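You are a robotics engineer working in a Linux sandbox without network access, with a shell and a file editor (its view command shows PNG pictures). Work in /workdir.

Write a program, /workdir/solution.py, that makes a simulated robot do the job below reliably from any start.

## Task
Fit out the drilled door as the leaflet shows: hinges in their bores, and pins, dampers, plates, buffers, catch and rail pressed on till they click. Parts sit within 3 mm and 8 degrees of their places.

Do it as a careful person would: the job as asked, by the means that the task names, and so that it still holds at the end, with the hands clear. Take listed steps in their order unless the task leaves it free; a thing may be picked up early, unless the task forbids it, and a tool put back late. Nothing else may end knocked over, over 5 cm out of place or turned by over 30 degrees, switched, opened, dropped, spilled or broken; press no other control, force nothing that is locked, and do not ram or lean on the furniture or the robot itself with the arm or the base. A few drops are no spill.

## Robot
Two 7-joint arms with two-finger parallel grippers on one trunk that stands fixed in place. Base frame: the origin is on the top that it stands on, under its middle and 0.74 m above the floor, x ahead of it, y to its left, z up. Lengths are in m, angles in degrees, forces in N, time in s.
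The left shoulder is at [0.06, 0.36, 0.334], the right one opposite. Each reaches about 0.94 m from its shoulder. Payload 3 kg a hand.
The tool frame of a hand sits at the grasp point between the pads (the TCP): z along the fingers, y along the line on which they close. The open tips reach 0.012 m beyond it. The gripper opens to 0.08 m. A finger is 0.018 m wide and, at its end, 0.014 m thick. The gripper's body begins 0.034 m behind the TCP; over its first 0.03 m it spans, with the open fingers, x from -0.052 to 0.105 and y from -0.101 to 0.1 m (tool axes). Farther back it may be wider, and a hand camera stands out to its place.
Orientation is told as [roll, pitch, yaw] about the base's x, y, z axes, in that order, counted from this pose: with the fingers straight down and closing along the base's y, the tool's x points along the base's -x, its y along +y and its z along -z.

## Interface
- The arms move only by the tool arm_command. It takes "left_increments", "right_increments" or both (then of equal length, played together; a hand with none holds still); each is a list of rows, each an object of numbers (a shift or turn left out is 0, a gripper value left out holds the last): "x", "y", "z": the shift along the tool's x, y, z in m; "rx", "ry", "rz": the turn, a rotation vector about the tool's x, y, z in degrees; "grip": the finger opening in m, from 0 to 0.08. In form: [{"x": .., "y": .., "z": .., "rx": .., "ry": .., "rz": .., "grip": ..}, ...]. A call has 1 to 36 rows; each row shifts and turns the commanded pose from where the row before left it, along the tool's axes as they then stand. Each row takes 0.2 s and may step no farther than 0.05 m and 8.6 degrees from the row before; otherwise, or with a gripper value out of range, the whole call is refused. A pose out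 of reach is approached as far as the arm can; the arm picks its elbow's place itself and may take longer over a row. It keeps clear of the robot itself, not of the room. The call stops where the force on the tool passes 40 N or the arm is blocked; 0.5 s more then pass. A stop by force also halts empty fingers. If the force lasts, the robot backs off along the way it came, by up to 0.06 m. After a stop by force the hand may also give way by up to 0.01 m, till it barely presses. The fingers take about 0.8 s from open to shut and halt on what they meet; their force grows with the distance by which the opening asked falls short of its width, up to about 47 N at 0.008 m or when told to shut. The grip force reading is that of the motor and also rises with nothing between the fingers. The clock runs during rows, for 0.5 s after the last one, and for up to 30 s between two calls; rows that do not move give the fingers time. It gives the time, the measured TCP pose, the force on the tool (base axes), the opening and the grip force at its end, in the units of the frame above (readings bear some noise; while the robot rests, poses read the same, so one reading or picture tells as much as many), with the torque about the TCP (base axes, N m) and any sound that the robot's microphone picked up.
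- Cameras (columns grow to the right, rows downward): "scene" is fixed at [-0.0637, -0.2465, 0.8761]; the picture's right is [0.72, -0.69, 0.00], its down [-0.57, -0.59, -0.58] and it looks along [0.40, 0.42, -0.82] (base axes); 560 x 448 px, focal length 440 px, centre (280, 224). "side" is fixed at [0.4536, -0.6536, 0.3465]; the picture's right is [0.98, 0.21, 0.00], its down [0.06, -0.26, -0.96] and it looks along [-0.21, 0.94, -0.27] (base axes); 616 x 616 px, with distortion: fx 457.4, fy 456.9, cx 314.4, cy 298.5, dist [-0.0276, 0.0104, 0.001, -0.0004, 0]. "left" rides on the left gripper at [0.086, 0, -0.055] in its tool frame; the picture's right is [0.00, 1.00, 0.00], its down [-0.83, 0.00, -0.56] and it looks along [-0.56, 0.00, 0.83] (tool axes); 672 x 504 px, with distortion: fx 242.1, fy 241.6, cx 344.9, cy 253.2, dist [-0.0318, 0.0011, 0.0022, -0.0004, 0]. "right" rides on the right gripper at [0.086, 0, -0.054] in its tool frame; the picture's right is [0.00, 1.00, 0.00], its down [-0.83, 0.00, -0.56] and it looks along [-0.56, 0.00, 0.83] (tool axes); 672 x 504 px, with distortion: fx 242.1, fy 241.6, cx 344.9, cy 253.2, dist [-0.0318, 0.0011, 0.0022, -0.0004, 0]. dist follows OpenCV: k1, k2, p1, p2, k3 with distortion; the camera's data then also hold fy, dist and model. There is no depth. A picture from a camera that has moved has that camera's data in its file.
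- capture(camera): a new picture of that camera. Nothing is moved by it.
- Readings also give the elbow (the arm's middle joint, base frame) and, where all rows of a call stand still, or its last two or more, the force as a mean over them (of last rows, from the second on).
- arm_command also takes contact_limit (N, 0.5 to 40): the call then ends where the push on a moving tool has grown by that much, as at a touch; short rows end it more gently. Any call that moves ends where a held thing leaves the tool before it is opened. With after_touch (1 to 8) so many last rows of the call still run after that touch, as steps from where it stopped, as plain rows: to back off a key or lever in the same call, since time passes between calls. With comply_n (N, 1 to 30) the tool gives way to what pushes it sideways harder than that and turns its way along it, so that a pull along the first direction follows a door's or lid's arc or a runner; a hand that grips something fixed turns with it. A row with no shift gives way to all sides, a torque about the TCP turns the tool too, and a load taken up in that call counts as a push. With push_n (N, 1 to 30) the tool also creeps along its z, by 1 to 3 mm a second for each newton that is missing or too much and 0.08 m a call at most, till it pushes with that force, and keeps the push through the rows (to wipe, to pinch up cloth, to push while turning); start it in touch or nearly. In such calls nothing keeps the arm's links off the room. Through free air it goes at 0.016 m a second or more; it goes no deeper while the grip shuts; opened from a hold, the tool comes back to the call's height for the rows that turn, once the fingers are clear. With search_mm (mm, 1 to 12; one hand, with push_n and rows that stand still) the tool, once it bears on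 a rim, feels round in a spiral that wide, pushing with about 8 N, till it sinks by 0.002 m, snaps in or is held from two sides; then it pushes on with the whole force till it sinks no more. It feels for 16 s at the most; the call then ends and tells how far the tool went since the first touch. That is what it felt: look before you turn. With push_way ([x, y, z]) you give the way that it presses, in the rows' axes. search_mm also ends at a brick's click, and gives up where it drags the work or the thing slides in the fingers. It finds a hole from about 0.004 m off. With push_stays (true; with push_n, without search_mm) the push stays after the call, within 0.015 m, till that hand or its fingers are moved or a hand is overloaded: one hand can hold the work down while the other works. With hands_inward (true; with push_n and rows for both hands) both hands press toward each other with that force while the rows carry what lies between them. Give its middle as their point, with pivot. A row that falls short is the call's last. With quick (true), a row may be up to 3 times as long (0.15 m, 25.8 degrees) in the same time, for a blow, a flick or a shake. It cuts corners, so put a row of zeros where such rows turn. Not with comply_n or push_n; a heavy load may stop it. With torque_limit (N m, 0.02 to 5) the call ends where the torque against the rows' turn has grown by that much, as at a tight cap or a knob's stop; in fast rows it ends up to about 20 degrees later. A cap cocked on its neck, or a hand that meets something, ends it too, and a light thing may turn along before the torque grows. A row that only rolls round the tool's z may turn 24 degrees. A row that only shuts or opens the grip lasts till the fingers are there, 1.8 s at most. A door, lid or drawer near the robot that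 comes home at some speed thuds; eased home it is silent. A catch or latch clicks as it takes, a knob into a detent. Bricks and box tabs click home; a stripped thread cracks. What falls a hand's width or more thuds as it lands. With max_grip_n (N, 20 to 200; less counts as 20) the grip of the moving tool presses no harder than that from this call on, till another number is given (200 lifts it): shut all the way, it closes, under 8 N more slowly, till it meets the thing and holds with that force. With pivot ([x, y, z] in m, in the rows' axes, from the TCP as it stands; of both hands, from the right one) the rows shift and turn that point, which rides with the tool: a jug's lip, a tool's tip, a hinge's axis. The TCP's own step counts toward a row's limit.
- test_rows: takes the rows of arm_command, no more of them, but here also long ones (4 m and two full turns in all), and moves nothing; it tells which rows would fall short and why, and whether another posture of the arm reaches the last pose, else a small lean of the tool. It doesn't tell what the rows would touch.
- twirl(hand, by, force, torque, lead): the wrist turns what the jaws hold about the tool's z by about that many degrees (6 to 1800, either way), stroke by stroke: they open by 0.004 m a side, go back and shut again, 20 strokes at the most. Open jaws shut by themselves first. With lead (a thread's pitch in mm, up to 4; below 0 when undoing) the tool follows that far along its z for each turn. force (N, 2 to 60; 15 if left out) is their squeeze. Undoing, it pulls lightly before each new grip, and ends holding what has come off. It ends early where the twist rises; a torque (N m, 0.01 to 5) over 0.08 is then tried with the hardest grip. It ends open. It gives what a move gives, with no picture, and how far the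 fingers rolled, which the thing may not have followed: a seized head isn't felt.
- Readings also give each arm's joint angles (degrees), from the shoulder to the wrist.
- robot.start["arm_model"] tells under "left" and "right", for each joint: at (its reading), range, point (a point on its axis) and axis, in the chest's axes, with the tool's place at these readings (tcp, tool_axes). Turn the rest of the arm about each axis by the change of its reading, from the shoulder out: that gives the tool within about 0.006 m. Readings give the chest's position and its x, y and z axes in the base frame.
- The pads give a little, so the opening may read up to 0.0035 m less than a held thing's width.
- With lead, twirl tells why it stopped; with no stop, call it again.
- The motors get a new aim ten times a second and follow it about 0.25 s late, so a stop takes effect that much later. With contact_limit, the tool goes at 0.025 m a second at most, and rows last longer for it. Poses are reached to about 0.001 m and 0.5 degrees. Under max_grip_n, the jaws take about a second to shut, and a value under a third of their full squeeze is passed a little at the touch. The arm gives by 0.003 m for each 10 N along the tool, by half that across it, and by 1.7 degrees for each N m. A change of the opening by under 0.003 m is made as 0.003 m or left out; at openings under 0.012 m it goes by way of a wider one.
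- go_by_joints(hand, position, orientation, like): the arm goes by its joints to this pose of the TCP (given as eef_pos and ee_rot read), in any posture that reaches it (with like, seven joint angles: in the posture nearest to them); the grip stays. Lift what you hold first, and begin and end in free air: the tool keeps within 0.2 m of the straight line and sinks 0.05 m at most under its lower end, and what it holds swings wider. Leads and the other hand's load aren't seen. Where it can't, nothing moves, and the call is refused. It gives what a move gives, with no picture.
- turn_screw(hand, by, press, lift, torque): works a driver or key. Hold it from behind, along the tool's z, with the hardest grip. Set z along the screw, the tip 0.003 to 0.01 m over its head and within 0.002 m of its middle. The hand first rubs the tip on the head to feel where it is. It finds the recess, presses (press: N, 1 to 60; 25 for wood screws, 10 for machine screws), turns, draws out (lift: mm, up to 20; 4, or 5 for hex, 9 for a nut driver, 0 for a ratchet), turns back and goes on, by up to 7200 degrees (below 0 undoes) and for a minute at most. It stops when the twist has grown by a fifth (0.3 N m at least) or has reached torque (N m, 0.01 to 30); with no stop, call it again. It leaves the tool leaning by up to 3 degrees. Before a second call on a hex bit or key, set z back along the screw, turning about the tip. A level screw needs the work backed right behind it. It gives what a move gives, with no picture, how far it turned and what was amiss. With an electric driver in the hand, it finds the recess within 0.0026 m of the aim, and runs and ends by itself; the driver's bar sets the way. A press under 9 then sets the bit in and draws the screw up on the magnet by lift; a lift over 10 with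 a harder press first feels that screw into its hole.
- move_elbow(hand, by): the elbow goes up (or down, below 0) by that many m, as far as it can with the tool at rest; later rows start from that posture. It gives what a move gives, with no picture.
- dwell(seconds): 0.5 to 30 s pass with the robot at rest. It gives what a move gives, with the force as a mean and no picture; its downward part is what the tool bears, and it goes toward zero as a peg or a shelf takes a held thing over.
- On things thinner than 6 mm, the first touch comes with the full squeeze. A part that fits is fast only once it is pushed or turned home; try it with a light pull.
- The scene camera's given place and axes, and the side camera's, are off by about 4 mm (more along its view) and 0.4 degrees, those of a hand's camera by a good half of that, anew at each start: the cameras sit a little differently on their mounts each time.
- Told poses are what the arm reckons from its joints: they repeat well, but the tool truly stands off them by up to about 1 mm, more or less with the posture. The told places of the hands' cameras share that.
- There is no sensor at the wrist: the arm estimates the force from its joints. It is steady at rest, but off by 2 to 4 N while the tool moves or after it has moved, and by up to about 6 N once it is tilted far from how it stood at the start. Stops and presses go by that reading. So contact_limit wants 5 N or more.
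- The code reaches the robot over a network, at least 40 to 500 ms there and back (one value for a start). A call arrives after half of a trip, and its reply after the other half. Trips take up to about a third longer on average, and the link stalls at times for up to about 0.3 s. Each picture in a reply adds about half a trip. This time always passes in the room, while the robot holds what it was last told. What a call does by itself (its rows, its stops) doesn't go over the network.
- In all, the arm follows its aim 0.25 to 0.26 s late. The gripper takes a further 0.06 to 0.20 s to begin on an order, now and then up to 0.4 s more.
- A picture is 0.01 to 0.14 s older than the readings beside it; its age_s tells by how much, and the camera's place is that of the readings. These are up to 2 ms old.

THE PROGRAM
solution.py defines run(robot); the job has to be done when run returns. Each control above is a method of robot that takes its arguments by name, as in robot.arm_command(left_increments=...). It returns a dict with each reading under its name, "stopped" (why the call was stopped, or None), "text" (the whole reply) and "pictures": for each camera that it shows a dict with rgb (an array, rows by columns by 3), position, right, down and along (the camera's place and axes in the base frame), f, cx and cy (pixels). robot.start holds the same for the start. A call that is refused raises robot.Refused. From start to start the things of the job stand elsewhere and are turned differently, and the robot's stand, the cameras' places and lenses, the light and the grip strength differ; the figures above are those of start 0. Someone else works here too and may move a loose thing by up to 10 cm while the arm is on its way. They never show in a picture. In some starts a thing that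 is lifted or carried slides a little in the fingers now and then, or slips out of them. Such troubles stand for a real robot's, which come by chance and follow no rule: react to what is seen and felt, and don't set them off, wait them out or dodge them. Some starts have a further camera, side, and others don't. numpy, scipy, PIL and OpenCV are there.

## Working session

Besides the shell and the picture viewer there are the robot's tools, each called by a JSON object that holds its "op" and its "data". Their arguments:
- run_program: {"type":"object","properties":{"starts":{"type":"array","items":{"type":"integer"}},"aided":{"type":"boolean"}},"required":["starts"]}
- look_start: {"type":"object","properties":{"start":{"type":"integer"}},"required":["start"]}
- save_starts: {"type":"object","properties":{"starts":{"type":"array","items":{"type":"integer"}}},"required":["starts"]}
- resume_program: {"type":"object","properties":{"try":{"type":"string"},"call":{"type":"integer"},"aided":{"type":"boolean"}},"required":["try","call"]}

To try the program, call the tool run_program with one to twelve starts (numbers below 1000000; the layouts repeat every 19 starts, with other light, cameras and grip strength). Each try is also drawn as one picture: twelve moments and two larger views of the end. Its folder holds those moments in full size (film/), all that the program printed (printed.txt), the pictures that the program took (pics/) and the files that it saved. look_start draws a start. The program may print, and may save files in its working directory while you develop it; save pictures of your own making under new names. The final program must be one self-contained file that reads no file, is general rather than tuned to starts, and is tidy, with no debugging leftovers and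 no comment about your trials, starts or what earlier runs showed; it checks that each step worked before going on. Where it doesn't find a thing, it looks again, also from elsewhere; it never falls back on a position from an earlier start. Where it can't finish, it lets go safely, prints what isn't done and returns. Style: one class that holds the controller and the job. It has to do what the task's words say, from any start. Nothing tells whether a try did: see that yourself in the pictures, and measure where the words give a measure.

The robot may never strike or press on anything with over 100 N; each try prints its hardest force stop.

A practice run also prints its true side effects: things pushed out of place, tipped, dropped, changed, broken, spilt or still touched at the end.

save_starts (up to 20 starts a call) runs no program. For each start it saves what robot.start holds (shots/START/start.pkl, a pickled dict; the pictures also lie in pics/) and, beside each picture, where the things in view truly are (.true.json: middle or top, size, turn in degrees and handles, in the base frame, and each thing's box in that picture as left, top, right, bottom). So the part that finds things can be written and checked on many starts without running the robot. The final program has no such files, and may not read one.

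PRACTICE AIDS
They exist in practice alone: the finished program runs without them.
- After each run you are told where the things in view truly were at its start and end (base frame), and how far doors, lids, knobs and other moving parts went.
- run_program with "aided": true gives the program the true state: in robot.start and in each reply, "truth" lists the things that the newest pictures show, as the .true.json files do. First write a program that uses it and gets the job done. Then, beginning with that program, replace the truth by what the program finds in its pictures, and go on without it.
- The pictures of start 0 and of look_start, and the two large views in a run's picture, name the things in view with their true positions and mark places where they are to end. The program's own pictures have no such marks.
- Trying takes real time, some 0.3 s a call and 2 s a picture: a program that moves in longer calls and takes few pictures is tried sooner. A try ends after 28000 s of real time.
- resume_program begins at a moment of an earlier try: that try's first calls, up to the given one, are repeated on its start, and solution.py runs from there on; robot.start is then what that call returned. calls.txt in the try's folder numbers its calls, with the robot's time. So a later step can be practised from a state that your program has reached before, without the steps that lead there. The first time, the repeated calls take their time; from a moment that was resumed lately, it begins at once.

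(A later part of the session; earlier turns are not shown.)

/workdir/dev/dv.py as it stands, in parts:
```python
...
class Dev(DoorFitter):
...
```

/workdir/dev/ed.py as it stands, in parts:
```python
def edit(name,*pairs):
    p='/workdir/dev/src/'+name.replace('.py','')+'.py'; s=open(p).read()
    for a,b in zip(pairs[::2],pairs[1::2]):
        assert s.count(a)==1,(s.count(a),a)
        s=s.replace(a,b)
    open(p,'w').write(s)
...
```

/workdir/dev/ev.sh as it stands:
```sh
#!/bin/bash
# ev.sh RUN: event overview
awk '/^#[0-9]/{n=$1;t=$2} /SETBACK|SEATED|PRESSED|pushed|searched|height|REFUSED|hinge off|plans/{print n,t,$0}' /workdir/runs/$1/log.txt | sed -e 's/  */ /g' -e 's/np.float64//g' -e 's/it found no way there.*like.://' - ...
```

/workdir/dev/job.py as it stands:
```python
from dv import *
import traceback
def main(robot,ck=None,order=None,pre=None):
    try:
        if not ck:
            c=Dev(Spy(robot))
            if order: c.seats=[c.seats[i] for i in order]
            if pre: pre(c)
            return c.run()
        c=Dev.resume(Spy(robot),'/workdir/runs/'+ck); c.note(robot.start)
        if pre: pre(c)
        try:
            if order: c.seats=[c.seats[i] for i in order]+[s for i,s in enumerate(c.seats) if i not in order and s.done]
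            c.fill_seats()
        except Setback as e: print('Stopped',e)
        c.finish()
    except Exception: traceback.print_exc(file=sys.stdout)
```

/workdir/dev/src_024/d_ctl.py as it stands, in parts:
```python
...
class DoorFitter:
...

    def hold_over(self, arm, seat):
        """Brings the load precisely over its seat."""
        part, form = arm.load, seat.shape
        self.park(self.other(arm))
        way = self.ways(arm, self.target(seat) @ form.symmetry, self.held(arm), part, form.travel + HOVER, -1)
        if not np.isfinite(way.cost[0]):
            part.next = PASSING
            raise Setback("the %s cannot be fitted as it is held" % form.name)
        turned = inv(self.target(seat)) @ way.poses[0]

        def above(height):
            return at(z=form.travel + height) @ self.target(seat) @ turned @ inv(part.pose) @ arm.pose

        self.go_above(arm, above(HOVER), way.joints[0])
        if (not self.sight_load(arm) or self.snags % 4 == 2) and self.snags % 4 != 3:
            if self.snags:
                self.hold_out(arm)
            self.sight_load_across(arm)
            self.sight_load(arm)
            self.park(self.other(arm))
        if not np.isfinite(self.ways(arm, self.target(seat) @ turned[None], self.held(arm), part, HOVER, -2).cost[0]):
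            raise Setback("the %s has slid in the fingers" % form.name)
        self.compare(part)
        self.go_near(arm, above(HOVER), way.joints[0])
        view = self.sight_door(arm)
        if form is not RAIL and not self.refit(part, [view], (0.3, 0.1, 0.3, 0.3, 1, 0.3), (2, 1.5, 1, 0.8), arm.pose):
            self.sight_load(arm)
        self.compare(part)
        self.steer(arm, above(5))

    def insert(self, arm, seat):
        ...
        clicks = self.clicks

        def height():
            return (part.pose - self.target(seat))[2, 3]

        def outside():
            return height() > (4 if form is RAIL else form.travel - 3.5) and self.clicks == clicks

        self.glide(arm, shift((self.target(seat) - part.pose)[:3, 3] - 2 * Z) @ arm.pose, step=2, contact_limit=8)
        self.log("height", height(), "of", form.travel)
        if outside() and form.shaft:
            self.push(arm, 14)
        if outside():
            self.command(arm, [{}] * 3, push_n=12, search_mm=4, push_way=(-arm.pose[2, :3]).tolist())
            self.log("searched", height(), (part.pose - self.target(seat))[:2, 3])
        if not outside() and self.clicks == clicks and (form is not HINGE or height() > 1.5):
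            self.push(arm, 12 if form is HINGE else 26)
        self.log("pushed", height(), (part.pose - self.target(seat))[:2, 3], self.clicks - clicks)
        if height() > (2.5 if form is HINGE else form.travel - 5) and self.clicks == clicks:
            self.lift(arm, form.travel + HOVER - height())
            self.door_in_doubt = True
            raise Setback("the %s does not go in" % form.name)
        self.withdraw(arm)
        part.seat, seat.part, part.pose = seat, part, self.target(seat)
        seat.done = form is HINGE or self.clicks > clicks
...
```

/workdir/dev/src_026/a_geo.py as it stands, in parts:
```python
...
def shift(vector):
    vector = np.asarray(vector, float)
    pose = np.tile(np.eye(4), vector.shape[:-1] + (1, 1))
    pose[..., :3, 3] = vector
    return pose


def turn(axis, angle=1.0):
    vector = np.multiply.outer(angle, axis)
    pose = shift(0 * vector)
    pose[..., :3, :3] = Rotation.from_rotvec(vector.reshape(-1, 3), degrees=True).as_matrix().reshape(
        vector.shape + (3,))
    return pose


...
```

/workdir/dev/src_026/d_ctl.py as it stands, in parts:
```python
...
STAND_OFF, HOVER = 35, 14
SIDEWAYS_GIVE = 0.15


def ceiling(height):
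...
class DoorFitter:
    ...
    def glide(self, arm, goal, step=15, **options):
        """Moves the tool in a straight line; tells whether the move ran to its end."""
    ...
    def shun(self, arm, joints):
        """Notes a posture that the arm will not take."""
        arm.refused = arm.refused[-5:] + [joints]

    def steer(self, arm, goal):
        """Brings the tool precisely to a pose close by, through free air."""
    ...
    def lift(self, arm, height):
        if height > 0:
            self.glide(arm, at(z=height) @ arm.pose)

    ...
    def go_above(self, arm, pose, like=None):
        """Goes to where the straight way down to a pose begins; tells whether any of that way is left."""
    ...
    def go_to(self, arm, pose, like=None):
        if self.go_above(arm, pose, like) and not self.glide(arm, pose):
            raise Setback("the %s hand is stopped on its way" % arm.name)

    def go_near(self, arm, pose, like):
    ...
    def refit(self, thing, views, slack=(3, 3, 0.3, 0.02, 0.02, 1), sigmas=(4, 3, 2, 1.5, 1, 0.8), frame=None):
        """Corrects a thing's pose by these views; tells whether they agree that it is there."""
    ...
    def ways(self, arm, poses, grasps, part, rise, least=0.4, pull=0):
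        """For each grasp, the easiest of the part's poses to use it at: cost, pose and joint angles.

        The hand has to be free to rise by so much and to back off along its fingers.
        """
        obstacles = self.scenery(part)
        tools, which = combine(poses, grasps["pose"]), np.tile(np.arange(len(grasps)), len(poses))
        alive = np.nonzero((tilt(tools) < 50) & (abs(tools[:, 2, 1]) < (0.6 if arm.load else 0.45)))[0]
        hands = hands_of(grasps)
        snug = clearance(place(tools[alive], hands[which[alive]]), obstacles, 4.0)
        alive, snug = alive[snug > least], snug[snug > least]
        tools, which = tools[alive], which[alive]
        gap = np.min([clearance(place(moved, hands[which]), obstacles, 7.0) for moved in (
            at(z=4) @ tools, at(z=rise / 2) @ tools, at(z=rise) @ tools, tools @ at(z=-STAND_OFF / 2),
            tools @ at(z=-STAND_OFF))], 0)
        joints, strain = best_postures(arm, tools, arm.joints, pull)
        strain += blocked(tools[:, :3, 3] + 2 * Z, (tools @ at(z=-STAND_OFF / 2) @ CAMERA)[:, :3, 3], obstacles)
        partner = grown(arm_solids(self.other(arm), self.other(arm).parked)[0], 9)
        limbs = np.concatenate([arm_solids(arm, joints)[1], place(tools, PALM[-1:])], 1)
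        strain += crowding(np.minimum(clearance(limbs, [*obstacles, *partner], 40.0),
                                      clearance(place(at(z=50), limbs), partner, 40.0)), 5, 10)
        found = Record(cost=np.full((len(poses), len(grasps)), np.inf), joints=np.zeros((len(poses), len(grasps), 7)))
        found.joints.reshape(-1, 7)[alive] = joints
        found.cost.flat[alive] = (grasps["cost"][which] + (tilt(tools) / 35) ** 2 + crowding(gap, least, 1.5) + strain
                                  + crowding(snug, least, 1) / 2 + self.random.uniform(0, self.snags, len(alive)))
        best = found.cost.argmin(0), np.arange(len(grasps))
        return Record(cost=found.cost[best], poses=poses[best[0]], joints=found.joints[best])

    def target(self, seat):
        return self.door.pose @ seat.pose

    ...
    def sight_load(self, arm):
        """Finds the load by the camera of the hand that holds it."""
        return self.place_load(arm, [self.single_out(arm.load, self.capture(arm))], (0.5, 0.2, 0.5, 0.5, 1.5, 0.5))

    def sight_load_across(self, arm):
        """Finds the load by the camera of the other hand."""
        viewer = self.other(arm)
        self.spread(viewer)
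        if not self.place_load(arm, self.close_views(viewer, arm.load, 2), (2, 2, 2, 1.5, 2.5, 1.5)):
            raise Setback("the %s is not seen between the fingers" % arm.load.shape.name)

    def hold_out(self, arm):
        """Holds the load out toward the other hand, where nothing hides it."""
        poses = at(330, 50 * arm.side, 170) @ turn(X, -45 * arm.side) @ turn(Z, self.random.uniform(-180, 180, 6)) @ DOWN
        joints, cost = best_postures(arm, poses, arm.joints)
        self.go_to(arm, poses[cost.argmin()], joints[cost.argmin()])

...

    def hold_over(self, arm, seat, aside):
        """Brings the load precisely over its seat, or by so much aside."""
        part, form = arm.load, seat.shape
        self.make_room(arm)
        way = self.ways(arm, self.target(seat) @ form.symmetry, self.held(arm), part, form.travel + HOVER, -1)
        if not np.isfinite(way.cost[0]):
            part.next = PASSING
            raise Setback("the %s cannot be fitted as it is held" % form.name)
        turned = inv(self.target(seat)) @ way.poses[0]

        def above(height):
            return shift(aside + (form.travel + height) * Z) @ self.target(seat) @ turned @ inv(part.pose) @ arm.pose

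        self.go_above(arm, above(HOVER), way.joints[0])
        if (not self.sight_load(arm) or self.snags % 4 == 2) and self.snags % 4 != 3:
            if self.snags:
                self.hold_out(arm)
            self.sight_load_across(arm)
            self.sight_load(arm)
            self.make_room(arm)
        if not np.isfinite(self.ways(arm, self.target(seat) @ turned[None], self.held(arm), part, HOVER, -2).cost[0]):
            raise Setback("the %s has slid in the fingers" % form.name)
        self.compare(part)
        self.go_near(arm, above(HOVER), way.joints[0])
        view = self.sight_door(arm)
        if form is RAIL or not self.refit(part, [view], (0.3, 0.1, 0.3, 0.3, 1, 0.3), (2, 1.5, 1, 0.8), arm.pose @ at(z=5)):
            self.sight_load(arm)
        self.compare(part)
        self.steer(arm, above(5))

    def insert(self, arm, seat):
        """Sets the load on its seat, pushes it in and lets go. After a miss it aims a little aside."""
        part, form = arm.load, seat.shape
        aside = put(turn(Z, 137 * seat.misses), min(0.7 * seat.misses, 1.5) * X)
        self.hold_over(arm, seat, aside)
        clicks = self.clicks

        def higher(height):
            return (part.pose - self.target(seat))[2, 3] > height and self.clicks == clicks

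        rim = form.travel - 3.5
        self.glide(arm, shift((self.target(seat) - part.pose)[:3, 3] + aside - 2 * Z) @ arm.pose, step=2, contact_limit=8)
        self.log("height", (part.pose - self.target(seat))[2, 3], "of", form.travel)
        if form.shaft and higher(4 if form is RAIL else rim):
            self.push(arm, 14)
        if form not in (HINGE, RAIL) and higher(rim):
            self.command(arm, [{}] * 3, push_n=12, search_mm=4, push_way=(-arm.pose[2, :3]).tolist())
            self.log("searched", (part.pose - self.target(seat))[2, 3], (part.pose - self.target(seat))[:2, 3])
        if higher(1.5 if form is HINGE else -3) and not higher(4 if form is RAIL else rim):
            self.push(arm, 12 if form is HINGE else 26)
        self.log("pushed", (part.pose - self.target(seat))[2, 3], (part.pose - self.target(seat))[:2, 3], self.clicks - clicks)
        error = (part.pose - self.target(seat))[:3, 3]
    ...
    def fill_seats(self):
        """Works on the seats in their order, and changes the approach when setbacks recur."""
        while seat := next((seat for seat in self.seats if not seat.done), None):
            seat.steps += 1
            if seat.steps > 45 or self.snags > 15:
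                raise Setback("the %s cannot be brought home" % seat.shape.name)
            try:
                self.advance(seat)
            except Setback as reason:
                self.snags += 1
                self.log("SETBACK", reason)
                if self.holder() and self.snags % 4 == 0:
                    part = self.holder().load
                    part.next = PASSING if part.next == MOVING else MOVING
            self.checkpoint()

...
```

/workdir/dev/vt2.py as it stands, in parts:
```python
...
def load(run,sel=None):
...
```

```bash
cd /workdir; for s in 55 36 49 51 56; do echo "== $s"; grep -n -i -E "force stop|passed 40|FORCE|blocked|stopped on its way" runs/027_start$s/log.txt | grep -v TOUCH | sed -e 's/ q \[[^]]*\]//' -e 's/  */ /g' | cut -c1-330; done
```

```text
== 55
1060:#785 t1284 w1826 R [-0.1 -0. 8. ] x8 -> [388.7 -9.7 95.5] [0.1 0.6 0. ] F [ 0.4 -2.5 1.3] gap 18.4 stops so far: 1, the hardest at 41 N | stopped in row 4 (right hand): the force on the tool passed its limit at 41 N (the readings are from after the stop); the commanded pose is now the measured one
== 36
570:#415 t724 w1117 L [0. 0. 0.] x8 {'push_n': 26, 'push_way': [0.27, -0.0, 0.96]} -> [372.5 12.9 45.5] [ 0.1 -16.1 -59.7] F [ 0.5 -1.1 -2.3] gap 10.5 heard: snap | stops so far: 1, the hardest at 40 N | stopped in row 4 (left hand): the force on the tool passed its limit at 40 N (the readings are from after the stop); the comma
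1080:#784 t1337 w1849 R [ -0. 0. -35.] x3 -> [371.2 -11.3 77.2] [ 0.4 -44.8 0.1] F [0.3 0.7 1. ] gap 28.5 stops so far: 2, the hardest at 40 N | stopped in row 3 (right hand): the arm was blocked (arm near the robot's body); the commanded pose is now the measured one
1112:#809 t1382 w1886 R [-31.9 -11.3 50.5] x5 -> [ 284.5 -328.8 67. ] [ 0. 14.8 -147.7] F [ 0.9 0.5 -0.4] gap 11.1 stops so far: 3, the hardest at 40 N | stopped in row 5 (right hand): the arm was blocked (arm near the robot's body); the commanded pose is now the measured one
1113: SETBACK the right hand is stopped on its way
1242:#905 t1542 w2054 R [-31.9 -11.5 49.5] x5 -> [ 281.7 -329. 61.6] [ 0.1 14.6 -147.4] F [ 1.4 0.4 -0.8] gap 10.7 stops so far: 4, the hardest at 40 N | stopped in row 5 (right hand): the arm was blocked (arm near the robot's body); the commanded pose is now the measured one
1243: SETBACK the right hand is stopped on its way
1267:#925 t1578 w2083 R [-31.8 -10.8 49.9] x5 -> [ 288.6 -328.3 79.2] [ 0.2 14.8 -149.5] F [-0.4 0.1 -0.4] gap 11.1 stops so far: 5, the hardest at 40 N | stopped in row 4 (right hand): the arm was blocked (arm near the robot's body); the commanded pose is now the measured one
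1268: SETBACK the right hand is stopped on its way
1289:#942 t1610 w2112 R [-31.7 -10.1 50.1] x5 -> [ 288.4 -328.9 78.3] [ 0.1 15. -149.6] F [ 0.5 -0.1 0. ] gap 11.4 stops so far: 6, the hardest at 40 N | stopped in row 4 (right hand): the arm was blocked (arm near the robot's body); the commanded pose is now the measured one
1290: SETBACK the right hand is stopped on its way
1525:#1117 t1916 w2441 R [0. 0. 0.] x8 {'push_n': 14, 'push_way': [-0.0, -0.0, 1.0]} -> [202. 94.8 50.1] [ 0.1 0.1 165.6] F [-0.2 -1.2 -1.6] gap 16.0 stops so far: 7, the hardest at 40 N | stopped in row 3 (right hand): the force on the tool passed its limit at 40 N (the readings are from after the stop); the commanded pose is n
== 49
303:#211 t415 w763 R [ 1.5 -0.4 -0.5] x8 {'push_n': 26, 'push_way': [0.3, 0.01, 0.95]} -> [370.5 274.8 43.7] [ -0.5 -17.5 60.1] F [ 0.6 -0.3 -2.6] gap 10.7 heard: snap | stops so far: 1, the hardest at 40 N | stopped in row 8 (right hand): the force on the tool passed its limit at 40 N (the readings are from after the stop); the
== 51
441:#312 t582 w935 R [ 0.8 -0.1 -0.2] x8 {'push_n': 30, 'push_way': [0.22, 0.0, 0.98]} -> [373.5 280. 53.7] [ -0.1 -12.2 60.1] F [ 0.2 -1.2 1.4] gap 0.0 heard: snap | stops so far: 1, the hardest at 40 N | stopped in row 8 (right hand): the force on the tool passed its limit at 40 N (the readings are from after the stop); the co
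== 56
322:#231 t463 w759 R [0.1 0. 8. ] x9 -> [370. 234.8 54.7] [ -0.1 -0.8 104.9] F [1.4 2.3 1.7] gap 0.0 stops so far: 1, the hardest at 41 N | stopped in row 6 (right hand): the force on the tool passed its limit at 41 N (the readings are from after the stop); the commanded pose is now the measured one
482:#354 t701 w1071 R [-0.6 -0.1 0. ] x8 {'push_n': 30, 'push_way': [0.01, -0.0, 1.0]} -> [370.3 168.7 51.2] [ 0.1 -0.6 -104.9] F [-1.1 1.5 5.7] gap 0.0 heard: snap | stops so far: 2, the hardest at 41 N | stopped in row 7 (right hand): the force on the tool passed its limit at 40 N (the readings are from after the stop); the co
```

```bash
cd /workdir; W=170 dev/ev.sh 027_start36 | sed -n 8,40p; sed -n '1104,1120p;1236,1244p' runs/027_start36/log.txt | sed -e 's/  */ /g' | cut -c1-260
```

```text
 plan pin; plan pin; height 6.24 of 12.3; pushed 1.13 [-0. 0.5] 1;#417 t726 SEATED pin True
 plan pin; plan pin; height 7.54 of 12.3; pushed -0.4 [ 0.2 -0.5] 1;#497 t858 SEATED pin True
 plan damper; height 2.6 of 48; pushed 1.11 [0.3 0.4] 1;#532 t916 SEATED damper True
 plan damper;#566 t974 #- go_by_joints REFUSED [-97.769, -19.676, 74.316, 160.793, 111.426, 23.45, -63.6]}
#569 t982 #- go_by_joints REFUSED [-7.588, -30.226, 4.339, 161.268, 113.377, 16.972, -72.5]}
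#569 t982 #- go_by_joints REFUSED [29.324, -6.051, -33.1, 155.727, 106.07, -8.92, -90.333]}
#569 t982 SETBACK no free way for the left arm
#570 t984 #- go_by_joints REFUSED [23.973, -17.199, -27.666, 157.83, 93.69, -7.824, -91.133]}
 plan damper; height 2.11 of 48; pushed -0.56 [ 2.7 -0.3] 1;#639 t1100 SEATED damper True
 plan plate; height 1.66 of 26; pushed 0.07 [ 2. -0.3] 1;#682 t1173 SEATED plate True
 plan plate;#716 t1228 SETBACK the fingers do not close on the plate
 plan plate;#737 t1262 SETBACK the plate cannot be fitted as it is held
#737 t1262 SETBACK the hands cannot meet
#737 t1262 SETBACK the hands cannot meet
#737 t1262 SETBACK the hands cannot meet
 plan plate; height 3.25 of 26; pushed 1.49 [0.4 0. ] 1;#784 t1337 SEATED plate True
 plan buffer;#809 t1382 SETBACK the right hand is stopped on its way
 plan buffer; plan buffer; height 0.35 of 9.1; pushed -0.94 [0.2 0.3] 1;#890 t1512 SEATED buffer True
 plan buffer;#905 t1542 SETBACK the right hand is stopped on its way
 plan buffer;#925 t1578 SETBACK the right hand is stopped on its way
 plan buffer;#942 t1610 SETBACK the right hand is stopped on its way
#982 t1684 SETBACK no buffer within reach
 plan buffer; plan buffer; height 1.27 of 9.1; pushed -0.53 [-0.7 -0.2] 1;#1076 t1847 SEATED buffer True
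 plan catch;#1105 t1900 #- go_by_joints REFUSED [66.992, -32.652, -43.989, 156.927, -107.652, 21.991, -28.15]}
#1105 t1900 #- go_by_joints REFUSED [48.066, 0.076, -15.542, 146.028, -117.3, 20.0, -23.725]}
#1105 t1900 #- go_by_joints REFUSED [50.155, 1.302, -13.189, 145.571, -104.534, -6.94, -21.2]}
#1105 t1900 SETBACK no free way for the right arm
 height 11.78 of 12; pushed -0.32 [1. 0.4] 1;#1120 t1921 SEATED catch True
 plan rail; height -0.71 of 11; pushed -2.7 [-0.9 -0.1] 1;#1156 t1986 SEATED rail True
 inspect buffer buffer 56.65 -0.01 [ 297.5 -316.8 8.1]
 TRUTH buffer [ 297. -318. 7.] yaw 31.0 tilt 90 mine-true [0.5 1.2 1.1] my tilt 90 yaw -231
 plans buffer [('r', 'M', 25.2), ('r', 'P', 19.3), ('r', 'P', 19.2)]
#804 t1373 w1880 R [0 0 0] x1 [11.2] -> [ 368.3 -323.4 124. ] [-17.1 -23.6 -85.2] F [ 0. 0.4 -1.3] gap 11.1 q [115, 41, -88, 157, 30, 53, 82] stops so far: 2, the hardest at 40 N
#805 t1375 w1881 R J err [0. 0.4 0.1] dq 0 -> [328.1 140.1 181.5] [ 0. -0.1 14.6] F [-0.1 -0.3 -0.4] gap 11.1 q [113, 24, -52, 122, 26, 46, 29] stops so far: 2, the hardest at 40 N
#806 t1377 w1882 R J err [ 0.2 -0.2 0.2] dq 5 -> [453.4 16.7 192.6] [ 26.5 12.1 -31.6] F [ 2.4 -0.3 -1.8] gap 11.1 q [93, 11, -49, 136, 67, 27, 22] stops so far: 2, the hardest at 40 N
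#807 t1378 w1884 R J err [ 0.1 -0.6 0.3] dq 5 -> [ 469.6 -204. 155.4] [ 24.7 24.1 -88. ] F [ 2.4 1.8 -0.5] gap 11.1 q [79, 0, -52, 150, 111, 10, 12] stops so far: 2, the hardest at 40 N
#808 t1380 w1885 R J err [ 0.3 -0.1 0.1] dq 8 -> [ 298.6 -329.5 105.8] [ 0. 14.9 -147.9] F [ 0.4 1.3 -0.7] gap 11.1 q [69, -11, -56, 166, 147, -8, 13] stops so far: 2, the hardest at 40 N
#809 t1382 w1886 R [-31.9 -11.3 50.5] x5 -> [ 284.5 -328.8 67. ] [ 0. 14.8 -147.7] F [ 0.9 0.5 -0.4] gap 11.1 q [54, 0, -34, 169, 140, 5, 28] stops so far: 3, the hardest at 40 N | stopped in row 5 (right hand): the arm was blocked (arm near the robot's body);
 SETBACK the right hand is stopped on its way
 CHECKPOINT 809
#810 t1384 w1887 R [ 12.3 0. -46.4] x4 -> [ 284.4 -328.8 104.2] [ 0. 14.8 -147.7] F [ 0.6 -0.3 -0.2] gap 11.1 q [58, -13, -38, 171, 132, -6, 35] right hand out of reach, approached as far as the arm can: row 4 (row 4: the arm would meet the robot's body; short
#811 t1386 w1888 R [0 0 0] x1 [80.0] -> [ 284.6 -328.7 104.3] [ 0. 14.8 -147.7] F [0.8 0.3 0.1] gap 80.0 q [58, -13, -38, 171, 132, -6, 35] stops so far: 3, the hardest at 40 N
#812 t1387 w1889 R J err [-0.1 0.4 0.1] dq 1 -> [ 403.9 -257.5 148.9] [ 33.1 21.3 -55.9] F [ 0.1 -0.4 -1.6] gap 80.0 q [50, -14, -38, 166, 89, 21, -11] stops so far: 3, the hardest at 40 N
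#813 t1389 w1891 R J err [-0.2 0.3 -0.2] dq 1 -> [ 396.9 -230.6 190.3] [ 41.4 -10.7 21.9] F [ 1.4 -0.8 -0.9] gap 80.0 q [43, -16, -38, 160, 47, 47, -57] stops so far: 3, the hardest at 40 N
#814 t1391 w1892 R J err [-0.1 -0.1 0.8] dq 1 -> [ 333.7 -327.6 204.4] [ 31. -21.8 95.8] F [ 0.9 -0.1 -0.8] gap 80.0 q [37, -18, -40, 154, 5, 74, -103] stops so far: 3, the hardest at 40 N
#815 t1393 w1893 R J err [0. 0.5 0.4] dq 3 -> [ 345.5 -340.2 130.8] [ 14.7 -24.6 161.1] F [ 0.2 -0.2 -0.6] gap 80.0 q [44, -6, -40, 157, -9, 56, -151] stops so far: 3, the hardest at 40 N
 TRUTH buffer [ 297. -318. 7.] yaw 31.0 tilt 90 mine-true [0. 0.7 0.6] my tilt 90 yaw -237
 plans buffer [('r', 'M', 25.9), ('r', 'P', 16.8), ('r', 'P', 16.8)]
#901 t1534 w2049 R [0 0 0] x1 [11.2] -> [ 342.6 -281.6 118.4] [ 12.5 -13.2 118.2] F [ 0.1 -1. -1.2] gap 10.7 q [4, -8, 9, 164, 16, 41, -121] stops so far: 3, the hardest at 40 N
#902 t1536 w2050 R J err [ 0. -0.4 0.3] dq 2 -> [ 405.2 -271.1 138.2] [ 18.6 -19.3 30.8] F [ 0.1 -1.1 -1.2] gap 10.7 q [24, -9, -12, 164, 62, 25, -79] stops so far: 3, the hardest at 40 N
#903 t1538 w2051 R J err [ 0.2 -0.3 -0.1] dq 1 -> [ 397.3 -322.8 128.3] [ 29. 4. -56.8] F [ 1.9 -0.8 -0.5] gap 10.7 q [47, -10, -35, 165, 106, 9, -36] stops so far: 3, the hardest at 40 N
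#904 t1540 w2053 R J err [ 0.7 -0.1 -0.3] dq 4 -> [ 298.4 -330.1 104.3] [ 0. 15.2 -147.6] F [ 1.6 -0.7 -1. ] gap 10.7 q [70, -11, -58, 165, 149, -8, 9] stops so far: 3, the hardest at 40 N
#905 t1542 w2054 R [-31.9 -11.5 49.5] x5 -> [ 281.7 -329. 61.6] [ 0.1 14.6 -147.4] F [ 1.4 0.4 -0.8] gap 10.7 q [54, 2, -34, 169, 141, 7, 27] stops so far: 4, the hardest at 40 N | stopped in row 5 (right hand): the arm was blocked (arm near the robot's body);
 SETBACK the right hand is stopped on its way
 CHECKPOINT 905
```

```bash
cd /workdir; sed -n 60,225p dev/src/a_geo.py
```

```text
inv, norm = np.linalg.inv, np.linalg.norm
DOWN = turn(Y, 180)


def box(x0, x1, y0, y1, z0, z1, pose=np.eye(4), is_round=False):
    solid = pose @ shift([(x0 + x1) / 2, (y0 + y1) / 2, (z0 + z1) / 2])
    solid[3] = abs(x1 - x0) / 2, abs(y1 - y0) / 2, abs(z1 - z0) / 2, is_round
    return solid


def cylinder(radius, z0, z1, pose=np.eye(4)):
    return box(-radius, radius, -radius, radius, z0, z1, pose, True)


def place(pose, solids):
    frames = np.array(solids)
    frames[..., 3, :] = 0, 0, 0, 1
    placed = pose[..., None, :, :] @ frames
    placed[..., 3, :] = np.asarray(solids)[..., 3, :]
    return placed


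def grown(solids, margin):
    solids = np.array(solids)
    solids[..., 3, :3] += margin
    return solids


def clearance(bodies, obstacles, far=20.0):
    """The gap between each body (a stack of solids) and the obstacles, by separating axes."""
    a, b = bodies.reshape(-1, 4, 4), np.reshape(obstacles, (-1, 4, 4))
    gaps = np.full(len(a), far)
    if len(a):
        size_a, size_b = ((abs(s[:, :3, :3]) * s[:, 3:, :3]).sum(2) for s in (a, b))
        low, high = (a[:, :3, 3] - size_a).min(0) - far, (a[:, :3, 3] + size_a).max(0) + far
        near = ((b[:, :3, 3] + size_b > low) & (b[:, :3, 3] - size_b < high)).all(1)
        b, size_b = b[near], size_b[near]
        i, j = np.nonzero(np.logical_and.reduce(
            [abs(a[:, k, 3:] - b[:, k, 3]) - size_a[:, k:k + 1] - size_b[:, k] < far for k in range(3)]))
        for start in range(0, len(i), 20000):
            chunk = slice(start, start + 20000)
            np.minimum.at(gaps, i[chunk], separation(a[i[chunk]], b[j[chunk]]))
    return gaps.reshape(bodies.shape[:-2]).min(-1)


def separation(a, b):
    apart = (a[:, :3, 3] - b[:, :3, 3])[:, None]
    u, v = a[:, :3, :3].transpose(0, 2, 1), b[:, :3, :3].transpose(0, 2, 1)
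    radial = [apart - w[:, 2:] * (apart * w[:, 2:]).sum(2, keepdims=True) for w in (u, v)]
    axes = unit(np.concatenate([u, v, np.cross(u[:, :, None], v[:, None]).reshape(-1, 9, 3), *radial], 1))
    gap = abs((axes * apart).sum(2))
    for s in (a, b):
        x, y, z = np.moveaxis(abs(axes @ s[:, :3, :3]) * s[:, 3:, :3], 2, 0)
        gap -= z + np.where(s[:, 3, 3:] > 0, np.hypot(x, y), x + y)
    return gap.max(1)


def blocked(points, eye, solids):
    """Which points have one of the solids between them and the eye."""
    solids = np.reshape(solids, (-1, 4, 4))
    half = solids[:, 3:, :3] - 0.1
    start = (points - solids[:, None, :3, 3]) @ solids[:, :3, :3]
    ray = (eye - points) @ solids[:, :3, :3] + 1e-9
    first, last = (-half * np.sign(ray) - start) / ray, (half * np.sign(ray) - start) / ray
    r = solids[:, 3, 3] > 0
    a, b = (ray[r, :, :2] ** 2).sum(2), (start[r, :, :2] * ray[r, :, :2]).sum(2)
    root = np.sqrt(np.maximum(b * b - a * ((start[r, :, :2] ** 2).sum(2) - half[r, :, 0] ** 2), 0))
    first[r, :, :2], last[r, :, :2] = ((-b - root) / a)[..., None], ((-b + root) / a)[..., None]
    return (np.minimum(last.min(2), 1) > np.maximum(first.max(2), 0) + 1e-5).any(0)


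# ---------------------------------------------------------------- the robot

UPPER_ARM, FOREARM, HAND = np.array([[82.5, 0, 316], [-82.5, 0, 384], [-88, 0, 207]])
ACROSS = turn(X, 90)
PALM = np.array([
    box(-21, 21, -104, 104, -60, -32), box(-34, 34, -106, 106, -140, -56), box(-55, -20, -23, 23, -83, -36),
    box(-18, 18, -17, 17, -19, 13, shift([88, 0, -65]) @ turn(Y, -34)), box(30, 85, -10, 10, -100, -68),
    cylinder(52, -295, -100)])
CAMERA = shift([86, 0, -55]) @ turn(Y, -34) @ turn(Z, 90)
SPREAD = 7
FINGERS = np.array([box(-width, width, 0, side * thickness, z0, z1) for side in (1, -1)
                    for width, thickness, z0, z1 in ((9, 14.5, -2, 12), (10, 21, -14, -2), (11, 27, -34, -14))])


def fingers(opening):
    solids = np.tile(FINGERS, np.shape(opening) + (1, 1, 1))
    solids[..., 1, 3] += np.multiply.outer(opening, np.sign(FINGERS[:, 1, 3])) / 2
    return solids


def hand_solids(opening):
    return np.concatenate([fingers(opening), PALM])


def arm_frames(arm, joints):
    """The frames of the shoulder, the upper arm, the forearm, the wrist and the tool."""
    q = np.moveaxis(joints * arm.signs, -1, 0)
    shoulder = shift(arm.shoulder) @ turn(Z, q[0])
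    upper = shoulder @ turn(Y, q[1]) @ turn(Z, q[2])
    fore = upper @ shift(UPPER_ARM) @ turn(Y, q[3])
    wrist = fore @ shift(FOREARM) @ turn(Z, q[4]) @ turn(Y, q[5])
    return shoulder, upper, fore, wrist, wrist @ shift(HAND) @ turn(Z, q[6])


def arm_solids(arm, joints):
    """The solids of the upper arm, those of the forearm, and the tool's pose."""
    shoulder, upper, fore, wrist, tool = arm_frames(arm, joints)
    upper = [place(shoulder, [cylinder(60, -125, 125, ACROSS)]),
             place(upper, [cylinder(65, 0, 290), cylinder(65, -115, 115, shift(UPPER_ARM) @ ACROSS)])]
    lower = [place(fore, [cylinder(65, 60, 384, shift([-82.5, 0, 0]))]), place(wrist, [cylinder(58, -130, 130, ACROSS)])]
    return np.concatenate(upper, -3), np.concatenate(lower, -3), tool


def slackness(joints):
    """How far the wrist is from the posture in which it loses a freedom; the arm refuses to pass through there."""
    return np.hypot((abs(joints[..., 4]) - 90) / 2.5, joints[..., 5] + 9)


def strain_of(arm, joints):
    """How awkward postures are: near a limit, stretched, folded, twisted, or refused before."""
    room = np.diff(arm.limits)[:, 0] / 2 - abs(joints - arm.limits.mean(1))
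    _, q2, q3, q4, q5, _, _ = np.moveaxis(joints, -1, 0)
    sin2, cos2, cos3 = np.sin(np.radians(q2)), np.cos(np.radians(q2)), np.cos(np.radians(q3))
    elbow_drop = 1 - (cos2 * UPPER_ARM[2] - sin2 * cos3 * UPPER_ARM[0]) / norm(UPPER_ARM)
    strain = (3 * np.exp(-np.maximum(room, 0) / [12, 8, 12, 6, 12, 10, 12]).sum(-1) + 1.5 * elbow_drop
              + 3 * np.exp((30 - q4) / 8) + (1.5 + 4 * np.sin(np.radians(q5)) ** 2) * np.exp((q4 - 166) / 3)
              + (q5 / 105) ** 2 + (q3 / 95) ** 4 + 3 * np.exp(-(slackness(joints) / 14) ** 2))
    for refused in arm.refused:
        strain += 4 * np.exp(-(norm((joints - refused)[..., :6], axis=-1) / 25) ** 2)
    return np.where(room.min(-1) > 3, strain, np.inf)


def postures(arm, poses):
    """For each tool pose, the joint angles of many postures that reach it and the strain of each."""
    q7 = np.arange(arm.limits[6, 0] + 4, arm.limits[6, 1], 6.0) * arm.signs[6]
    wrist = poses[:, None] @ turn(Z, -q7)
    reach = ((poses[:, None, None, :3, 3] - arm.shoulder) @ wrist[..., :3, :3])[..., 0, :] - HAND
    a, b = norm(UPPER_ARM), norm(FOREARM)
    lean_a, lean_b = np.arctan2(UPPER_ARM[0], UPPER_ARM[2]), np.arctan2(FOREARM[0], FOREARM[2])
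    with np.errstate(invalid="ignore"):
        q4 = lean_a - lean_b + np.arccos(((reach ** 2).sum(-1) - a * a - b * b) / (2 * a * b))
        x, z = a * np.sin(lean_a - q4) + FOREARM[0], a * np.cos(lean_a - q4) + FOREARM[2]
        q5 = np.arcsin(-reach[..., 1] / x)
    i, j = np.nonzero(np.isfinite(q5))
    q5 = np.stack([q5[i, j], np.pi - q5[i, j]], 1)
    q6 = np.arctan2(x[i, j, None] * np.cos(q5), z[i, j, None]) - np.arctan2(reach[i, j, :1], reach[i, j, 2:])
    q4, q5, q6 = np.degrees(np.broadcast_arrays(q4[i, j, None], q5, q6))
    upper = wrist[i, j, None] @ turn(Y, -q6) @ turn(Z, -q5) @ turn(Y, -q4)
    q1, q2, q3 = np.degrees([np.arctan2(upper[..., 1, 2], upper[..., 0, 2]), np.arccos(np.clip(upper[..., 2, 2], -1, 1)),
                             np.arctan2(upper[..., 2, 1], -upper[..., 2, 0])])
    found = np.stack([q1, q2, q3, q4, q5, q6, 0 * q1 + q7[j, None]], -1)
    found = np.concatenate([found, found * [1, -1, 1, 1, 1, 1, 1] + [180, 0, 180, 0, 0, 0, 0]], 1) * arm.signs
    middle = arm.limits.mean(1)
    joints, strain = np.zeros((len(poses), len(q7), 4, 7)), np.full((len(poses), len(q7), 4), np.inf)
    joints[i, j] = (found - middle + 180) % 360 - 180 + middle
    strain[i, j] = strain_of(arm, joints[i, j])
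    return joints.reshape(-1, 4 * len(q7), 7), strain.reshape(-1, 4 * len(q7))


def best_postures(arm, poses, near, pull=0.003):
    """The easiest posture for each pose, drawn towards the joint angles near, and its cost."""
    joints, cost = postures(arm, poses)
    cost = cost + pull * norm(joints - np.reshape(near, (-1, 1, 7)), axis=2)
    best = np.arange(len(poses)), cost.argmin(1)
    return joints[best], cost[best]
```

```bash
cd /workdir; for s in 56 57 49 54 51 55 60; do echo "== $s"; W=150 dev/ev.sh 027_start$s | grep -E "SETBACK|PRESSED|False" | sed -e 's/#- go_by_joints.*//' ; done
```

```text
== 56
 plan pin; plan pin; height 6.6 of 12.3; pushed 4.68 [0.4 1.1] 0;#221 t446 SEATED pin False
#232 t464 PRESSED pin 4.0 0 False
#242 t487 SETBACK the pin does not click
#259 t519 PRESSED pin 0.57 1 False
 plan pin; plan pin; height 7.74 of 12.3; pushed 2.06 [0.3 1.4] 0;#342 t682 SEATED pin False
#355 t703 PRESSED pin 0.65 1 False
 plan damper;#517 t1001 SETBACK no place to look from
 plan damper;#572 t1105 SETBACK the damper has slipped away
#659 t1267 SETBACK no free way for the left arm
#660 t1270 SETBACK no free way for the left arm
#669 t1287 SETBACK the plate has slipped away
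#772 t1471 SETBACK no free way for the left arm
 plan catch;#959 t1824 SETBACK the catch has slipped away
 plan rail;#1053 t2013 SETBACK the rail has slipped away
 plan rail; height 8.43 of 11; pushed 8.33 [ 1. -0.4] 0;#1116 t2168 SETBACK the rail does not go in
 height 7.86 of 11; pushed 7.86 [-0.1 0.5] 0;#1133 t2198 SETBACK the rail does not go in
== 57
 plan pin; plan pin;#216 t441 SETBACK the pin has slid in the fingers
#216 t441 SETBACK the pin cannot be fitted as it is held
#216 t441 SETBACK the hands cannot meet
#216 t441 SETBACK the hands cannot meet
#216 t441 SETBACK no place to lay the pin
 plan damper; height 26.97 of 48; pushed 0.27 [ 0.6 -0.8] 0;#554 t1024 SEATED damper False
#563 t1041 PRESSED damper -0.33 1 False
#591 t1089 SETBACK no free way for the left arm
#592 t1092 SETBACK no free way for the left arm
#594 t1096 SETBACK no free way for the left arm
#866 t1566 SETBACK no free way for the right arm
#869 t1571 SETBACK the catch has slid in the fingers
== 49
#270 t516 SETBACK no free way for the right arm
#395 t722 SETBACK no free way for the left arm
#396 t724 SETBACK no free way for the left arm
#452 t826 SETBACK no free way for the left arm
 plan damper;#490 t894 SETBACK no place to look from
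 plan buffer;#624 t1112 SETBACK the buffer has slipped away
 plan buffer; plan buffer;#720 t1289 SETBACK no place to look from
 plan rail; height 7.58 of 11; pushed 6.97 [3. 0.6] 0;#928 t1651 SETBACK the rail does not go in
 height 6.11 of 11; pushed 5.8 [-0.1 0.8] 0;#945 t1677 SETBACK the rail does not go in
== 54
 plan hinge;#123 t290 SETBACK the hinge has been moved
#131 t306 SETBACK the hinge is not where it was
#551 t1153 SETBACK no free way for the left arm
 plan buffer;#648 t1351 SETBACK the hand does not get where it should
 plan buffer;#705 t1466 SETBACK the buffer is not seen between the fingers
 plan rail; height 9.69 of 11; pushed 9.69 [ 0.6 -0.2] 0;#920 t1900 SETBACK the rail does not go in
== 51
 plan pin; plan pin;#246 t469 SETBACK no place to look from
#257 t487 SETBACK the pin has slid in the fingers
#257 t487 SETBACK the pin cannot be fitted as it is held
#257 t487 SETBACK the hands cannot meet
 plan pin; height 7.67 of 12.3; pushed 5.42 [1.3 1.9] 0;#301 t565 SEATED pin False
#313 t583 PRESSED pin 1.84 1 False
#613 t1097 SETBACK no free way for the left arm
== 55
#196 t358 SETBACK no free way for the left arm
 plan plate; plan plate; height 0.41 of 26; pushed 0.01 [1.1 1. ] 0;#776 t1271 SEATED plate False
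#786 t1285 PRESSED plate 0.84 0 False
#792 t1294 SETBACK the plate does not click
 plan plate;#810 t1328 SETBACK the hands cannot meet
#810 t1328 SETBACK the hands cannot meet
== 60
#165 t324 SETBACK no free way for the right arm
 plan pin;#250 t476 SETBACK the pin has been moved
#394 t727 SETBACK the pin is not where it was
 plan damper; height 3.89 of 48; pushed 2.99 [ 1.8 -0.7] 0;#504 t916 SEATED damper False
#513 t932 PRESSED damper 0.12 1 False
 plan plate; height 0.99 of 26; pushed 0.5 [2.6 1. ] 0;#578 t1034 SEATED plate False
#589 t1048 PRESSED plate -0.03 1 False
 plan buffer;#672 t1192 SETBACK the buffer has slipped away
 plan rail;#894 t1567 SETBACK the rail has slipped away
```

```bash
cd /workdir; for s in 56 49 54 57 21 55 36 50 51 52 60; do echo "== $s"; awk '/plans rail/{p=1} p' runs/027_start$s/log.txt | grep -B3 -A2 -E "^ *height" | grep -E "height|pushed" | tr '\n' ';' | sed -e 's/  */ /g'; echo;  awk '/plans rail/{p=1} p' runs/027_start$s/log.txt | grep -E "TRUTH rail" | grep -E " (6[0-9]|7[0-9])\.\]" | sed -e 's/  */ /g'; done
```

```text
== 56
 height 8.43 of 11; pushed 8.33 [ 1. -0.4] 0; height 7.86 of 11; pushed 7.86 [-0.1 0.5] 0; height 1.3 of 11; pushed -1.2 [-0.6 -0.5] 1;
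 TRUTH rail [265. 96. 69.] yaw 90.0 tilt 2 mine-true [-2.9 1.5 -2.8] my tilt 9 yaw -90
 TRUTH rail [265. 97. 69.] yaw 90.0 tilt 3 mine-true [-3. 0.7 -1.8] my tilt 8 yaw -90
 TRUTH rail [264. 95. 67.] yaw 90.0 tilt 1 mine-true [-0.4 -0.2 -1.3] my tilt 2 yaw -90
== 49
 height 7.58 of 11; pushed 6.97 [3. 0.6] 0; height 6.11 of 11; pushed 5.8 [-0.1 0.8] 0; height 1.33 of 11; pushed -0.54 [-0.3 0.8] 1;
 TRUTH rail [266. 194. 68.] yaw -90.0 tilt 2 mine-true [-1.3 1.2 -2.6] my tilt 3 yaw -91
 TRUTH rail [264. 194. 70.] yaw -90.0 tilt 3 mine-true [-5.5 2. -4.7] my tilt 12 yaw -90
 TRUTH rail [264. 193. 67.] yaw -90.0 tilt 1 mine-true [-0.9 -0.5 -0.5] my tilt 0 yaw -89
== 54
 height 9.69 of 11; pushed 9.69 [ 0.6 -0.2] 0; height -0.55 of 11; pushed -2.04 [-0.6 -0.2] 1;
 TRUTH rail [268. 96. 68.] yaw -90.0 tilt 7 mine-true [-3.9 -1.5 -1.8] my tilt 1 yaw -89
 TRUTH rail [265. 94. 68.] yaw -90.0 tilt 2 mine-true [-1.6 -0.2 -1.9] my tilt 1 yaw -90
== 57
 height -0.24 of 11; pushed -2.54 [-0.8 0.8] 1;
 TRUTH rail [267. 195. 70.] yaw -90.0 tilt 3 mine-true [-0. -1.1 -2. ] my tilt 1 yaw -90
== 21
 height 9.07 of 11;
 TRUTH rail [264. -6. 68.] yaw -91.0 tilt 2 mine-true [ 0.9 0.6 -1.8] my tilt 1 yaw -90
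== 55
 height -0.93 of 11; pushed -2.83 [-1.3 -0.1] 1;
 TRUTH rail [265. 95. 69.] yaw -90.0 tilt 2 mine-true [ 1.6 0.5 -3. ] my tilt 1 yaw -90
== 36
 height -0.71 of 11; pushed -2.7 [-0.9 -0.1] 1;
 TRUTH rail [263. 93. 69.] yaw -90.0 tilt 1 mine-true [-1.3 1.6 -3.3] my tilt 2 yaw -90
== 50
 height 0.38 of 11; pushed -0.81 [-0.9 0.1] 1;
 TRUTH rail [264. 96. 69.] yaw -91.0 tilt 3 mine-true [ 0.2 -0.7 -1.2] my tilt 2 yaw -91
== 51
 height 0.33 of 11; pushed -1.06 [-0.7 0.2] 1;
 TRUTH rail [267. 195. 68.] yaw -90.0 tilt 2 mine-true [-1.2 -0.2 -1. ] my tilt 1 yaw -90
== 52
 height 0.81 of 11; pushed -0.48 [-0.8 -0.1] 1;
 TRUTH rail [266. 95. 68.] yaw -90.0 tilt 2 mine-true [-0.1 1.7 -0.7] my tilt 1 yaw -91
== 60
 height -1.01 of 11; pushed -2.2 [-0.8 -0.3] 1;
 TRUTH rail [ 267. -103. 68.] yaw 90.0 tilt 3 mine-true [ 0.3 -0.2 -1.8] my tilt 1 yaw -90
```

```bash
cd /workdir/dev; cat ed.py; cat > /tmp/e.py <<'E'
import sys; sys.path.insert(0,'/workdir/dev')
from ed import *
edit('d_ctl',
'''SIDEWAYS_GIVE = 0.15
''','''SIDEWAYS_GIVE = 0.15
HOPS = put(turn(Z, np.array([0, 180, 60, 240, 120, 300])), [2.3 * Y])[:, 0]
''',
'''        if self.go_above(arm, pose, like) and not self.glide(arm, pose):
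''','''        if self.go_above(arm, pose, like) and not self.glide(arm, pose):
            self.shun(arm, arm.joints)
''',
'self.random.uniform(0, self.snags, len(alive))','self.random.uniform(0, self.snags % 12, len(alive))',
'''    def hold_over(self, arm, seat, aside):
        """Brings the load precisely over its seat, or by so much aside."""
''','''    def hold_over(self, arm, seat):
        """Brings the load precisely over its seat; gives the tool's pose at which it will be home."""
''',
'return shift(aside + (form.travel + height) * Z) @','return at(z=form.travel + height) @',
'''        if (not self.sight_load(arm) or self.snags % 4 == 2) and self.snags % 4 != 3:
            if self.snags:
                self.hold_out(arm)
            self.sight_load_across(arm)
            self.sight_load(arm)
''','''        if (not self.sight_load(arm) or seat.misses % 3) and self.snags % 4 != 3:
            if self.snags > 1:
                self.hold_out(arm)
            self.sight_load_across(arm)
''',
'''        if form is RAIL or not self.refit(part, [view], (0.3, 0.1, 0.3, 0.3, 1, 0.3), (2, 1.5, 1, 0.8), arm.pose @ at(z=5)):
''','''        if form is not RAIL and not self.refit(part, [view], (0.3, 0.1, 0.3, 0.3, 1, 0.3), (2, 1.5, 1, 0.8),
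                                               arm.pose @ at(z=5)):
''',
'''        self.steer(arm, above(5))
''','''        self.steer(arm, above(5))
        return above(-form.travel)
''',
'''        """Sets the load on its seat, pushes it in and lets go. After a miss it aims a little aside."""
        part, form = arm.load, seat.shape
        aside = put(turn(Z, 137 * seat.misses), min(0.7 * seat.misses, 1.5) * X)
        self.hold_over(arm, seat, aside)
        clicks = self.clicks
''','''        """Sets the load on its seat, feels for the way in, pushes it home and lets go."""
        part, form = arm.load, seat.shape
        home, clicks = self.hold_over(arm, seat), self.clicks
''',
'''        self.glide(arm, shift((self.target(seat) - part.pose)[:3, 3] + aside - 2 * Z) @ arm.pose, step=2, contact_limit=8)
        self.log("height", (part.pose - self.target(seat))[2, 3], "of", form.travel)
''','''        self.glide(arm, shift((self.target(seat) - part.pose)[:3, 3] - 2 * Z) @ arm.pose, step=2, contact_limit=8)
        self.log("height", (part.pose - self.target(seat))[2, 3], "of", form.travel)
        for aside in HOPS if form in (HINGE, RAIL) else ():
            if higher(rim - 1):
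                self.lift(arm, 4)
                self.steer(arm, shift(aside + (form.travel + 5) * Z) @ home)
                self.glide(arm, shift(aside - 2 * Z) @ home, step=1.5, contact_limit=7)
                self.log("height hop", aside, (part.pose - self.target(seat))[2, 3])
''',
'seat.steps > 45 or self.snags > 15','seat.steps > 80 or self.snags > 28',
'part.next = PASSING if part.next == MOVING else MOVING','part.next = {FITTING: MOVING, MOVING: PASSING, PASSING: FITTING}[part.next]',
)
E
python3 /tmp/e.py; ls /workdir/runs/027_start79/ck08*.pkl | tail -8; ls /workdir/runs/027_start49/ck0[89]*.pkl | tail -6
```

```text
def edit(name,*pairs):
    p='/workdir/dev/src/'+name.replace('.py','')+'.py'; s=open(p).read()
    for a,b in zip(pairs[::2],pairs[1::2]):
        assert s.count(a)==1,(s.count(a),a)
        s=s.replace(a,b)
    open(p,'w').write(s)
def func(name,fname,text,indent=4):
    """replace (or delete, with text='') a whole def"""
    import re
    p='/workdir/dev/src/'+name.replace('.py','')+'.py'; s=open(p).read(); pad=' '*indent
    m=re.search(r'^%sdef %s\(.*?(?=^\n+(?: {0,%d}\S)|\Z)'%(pad,fname,indent),s,re.S|re.M); assert m,fname
    s=s[:m.start()]+text.lstrip('\n')+s[m.end():]
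    open(p,'w').write(s)
/workdir/runs/027_start79/ck0810.pkl
/workdir/runs/027_start79/ck0829.pkl
/workdir/runs/027_start79/ck0843.pkl
/workdir/runs/027_start79/ck0851.pkl
/workdir/runs/027_start79/ck0863.pkl
/workdir/runs/027_start79/ck0872.pkl
/workdir/runs/027_start49/ck0918.pkl
/workdir/runs/027_start49/ck0928.pkl
/workdir/runs/027_start49/ck0935.pkl
/workdir/runs/027_start49/ck0945.pkl
/workdir/runs/027_start49/ck0952.pkl
/workdir/runs/027_start49/ck0976.pkl
```

```bash
cd /workdir; cat > solution.py <<'E'
import sys,os; sys.path.insert(0,'/workdir/dev')
from job import *
def run(robot):
    n=int(os.getcwd().split('start')[-1])
    bias={79:(0,0),41:(0,2.5),34:(2.5,0),48:(-2.5,0),49:(0,-2.5),54:(5,0),56:(0,5),21:(-5,2)}[n]
    old=Dev.sight_door; st=[1]
    def sd(s,arm):
        v=old(s,arm)
        if st and arm.load: st.pop(); arm.load.pose=at(*bias)@arm.load.pose
        return v
    Dev.sight_door=sd
    main(robot,order=[13])
E
```

```text
(no output)
```

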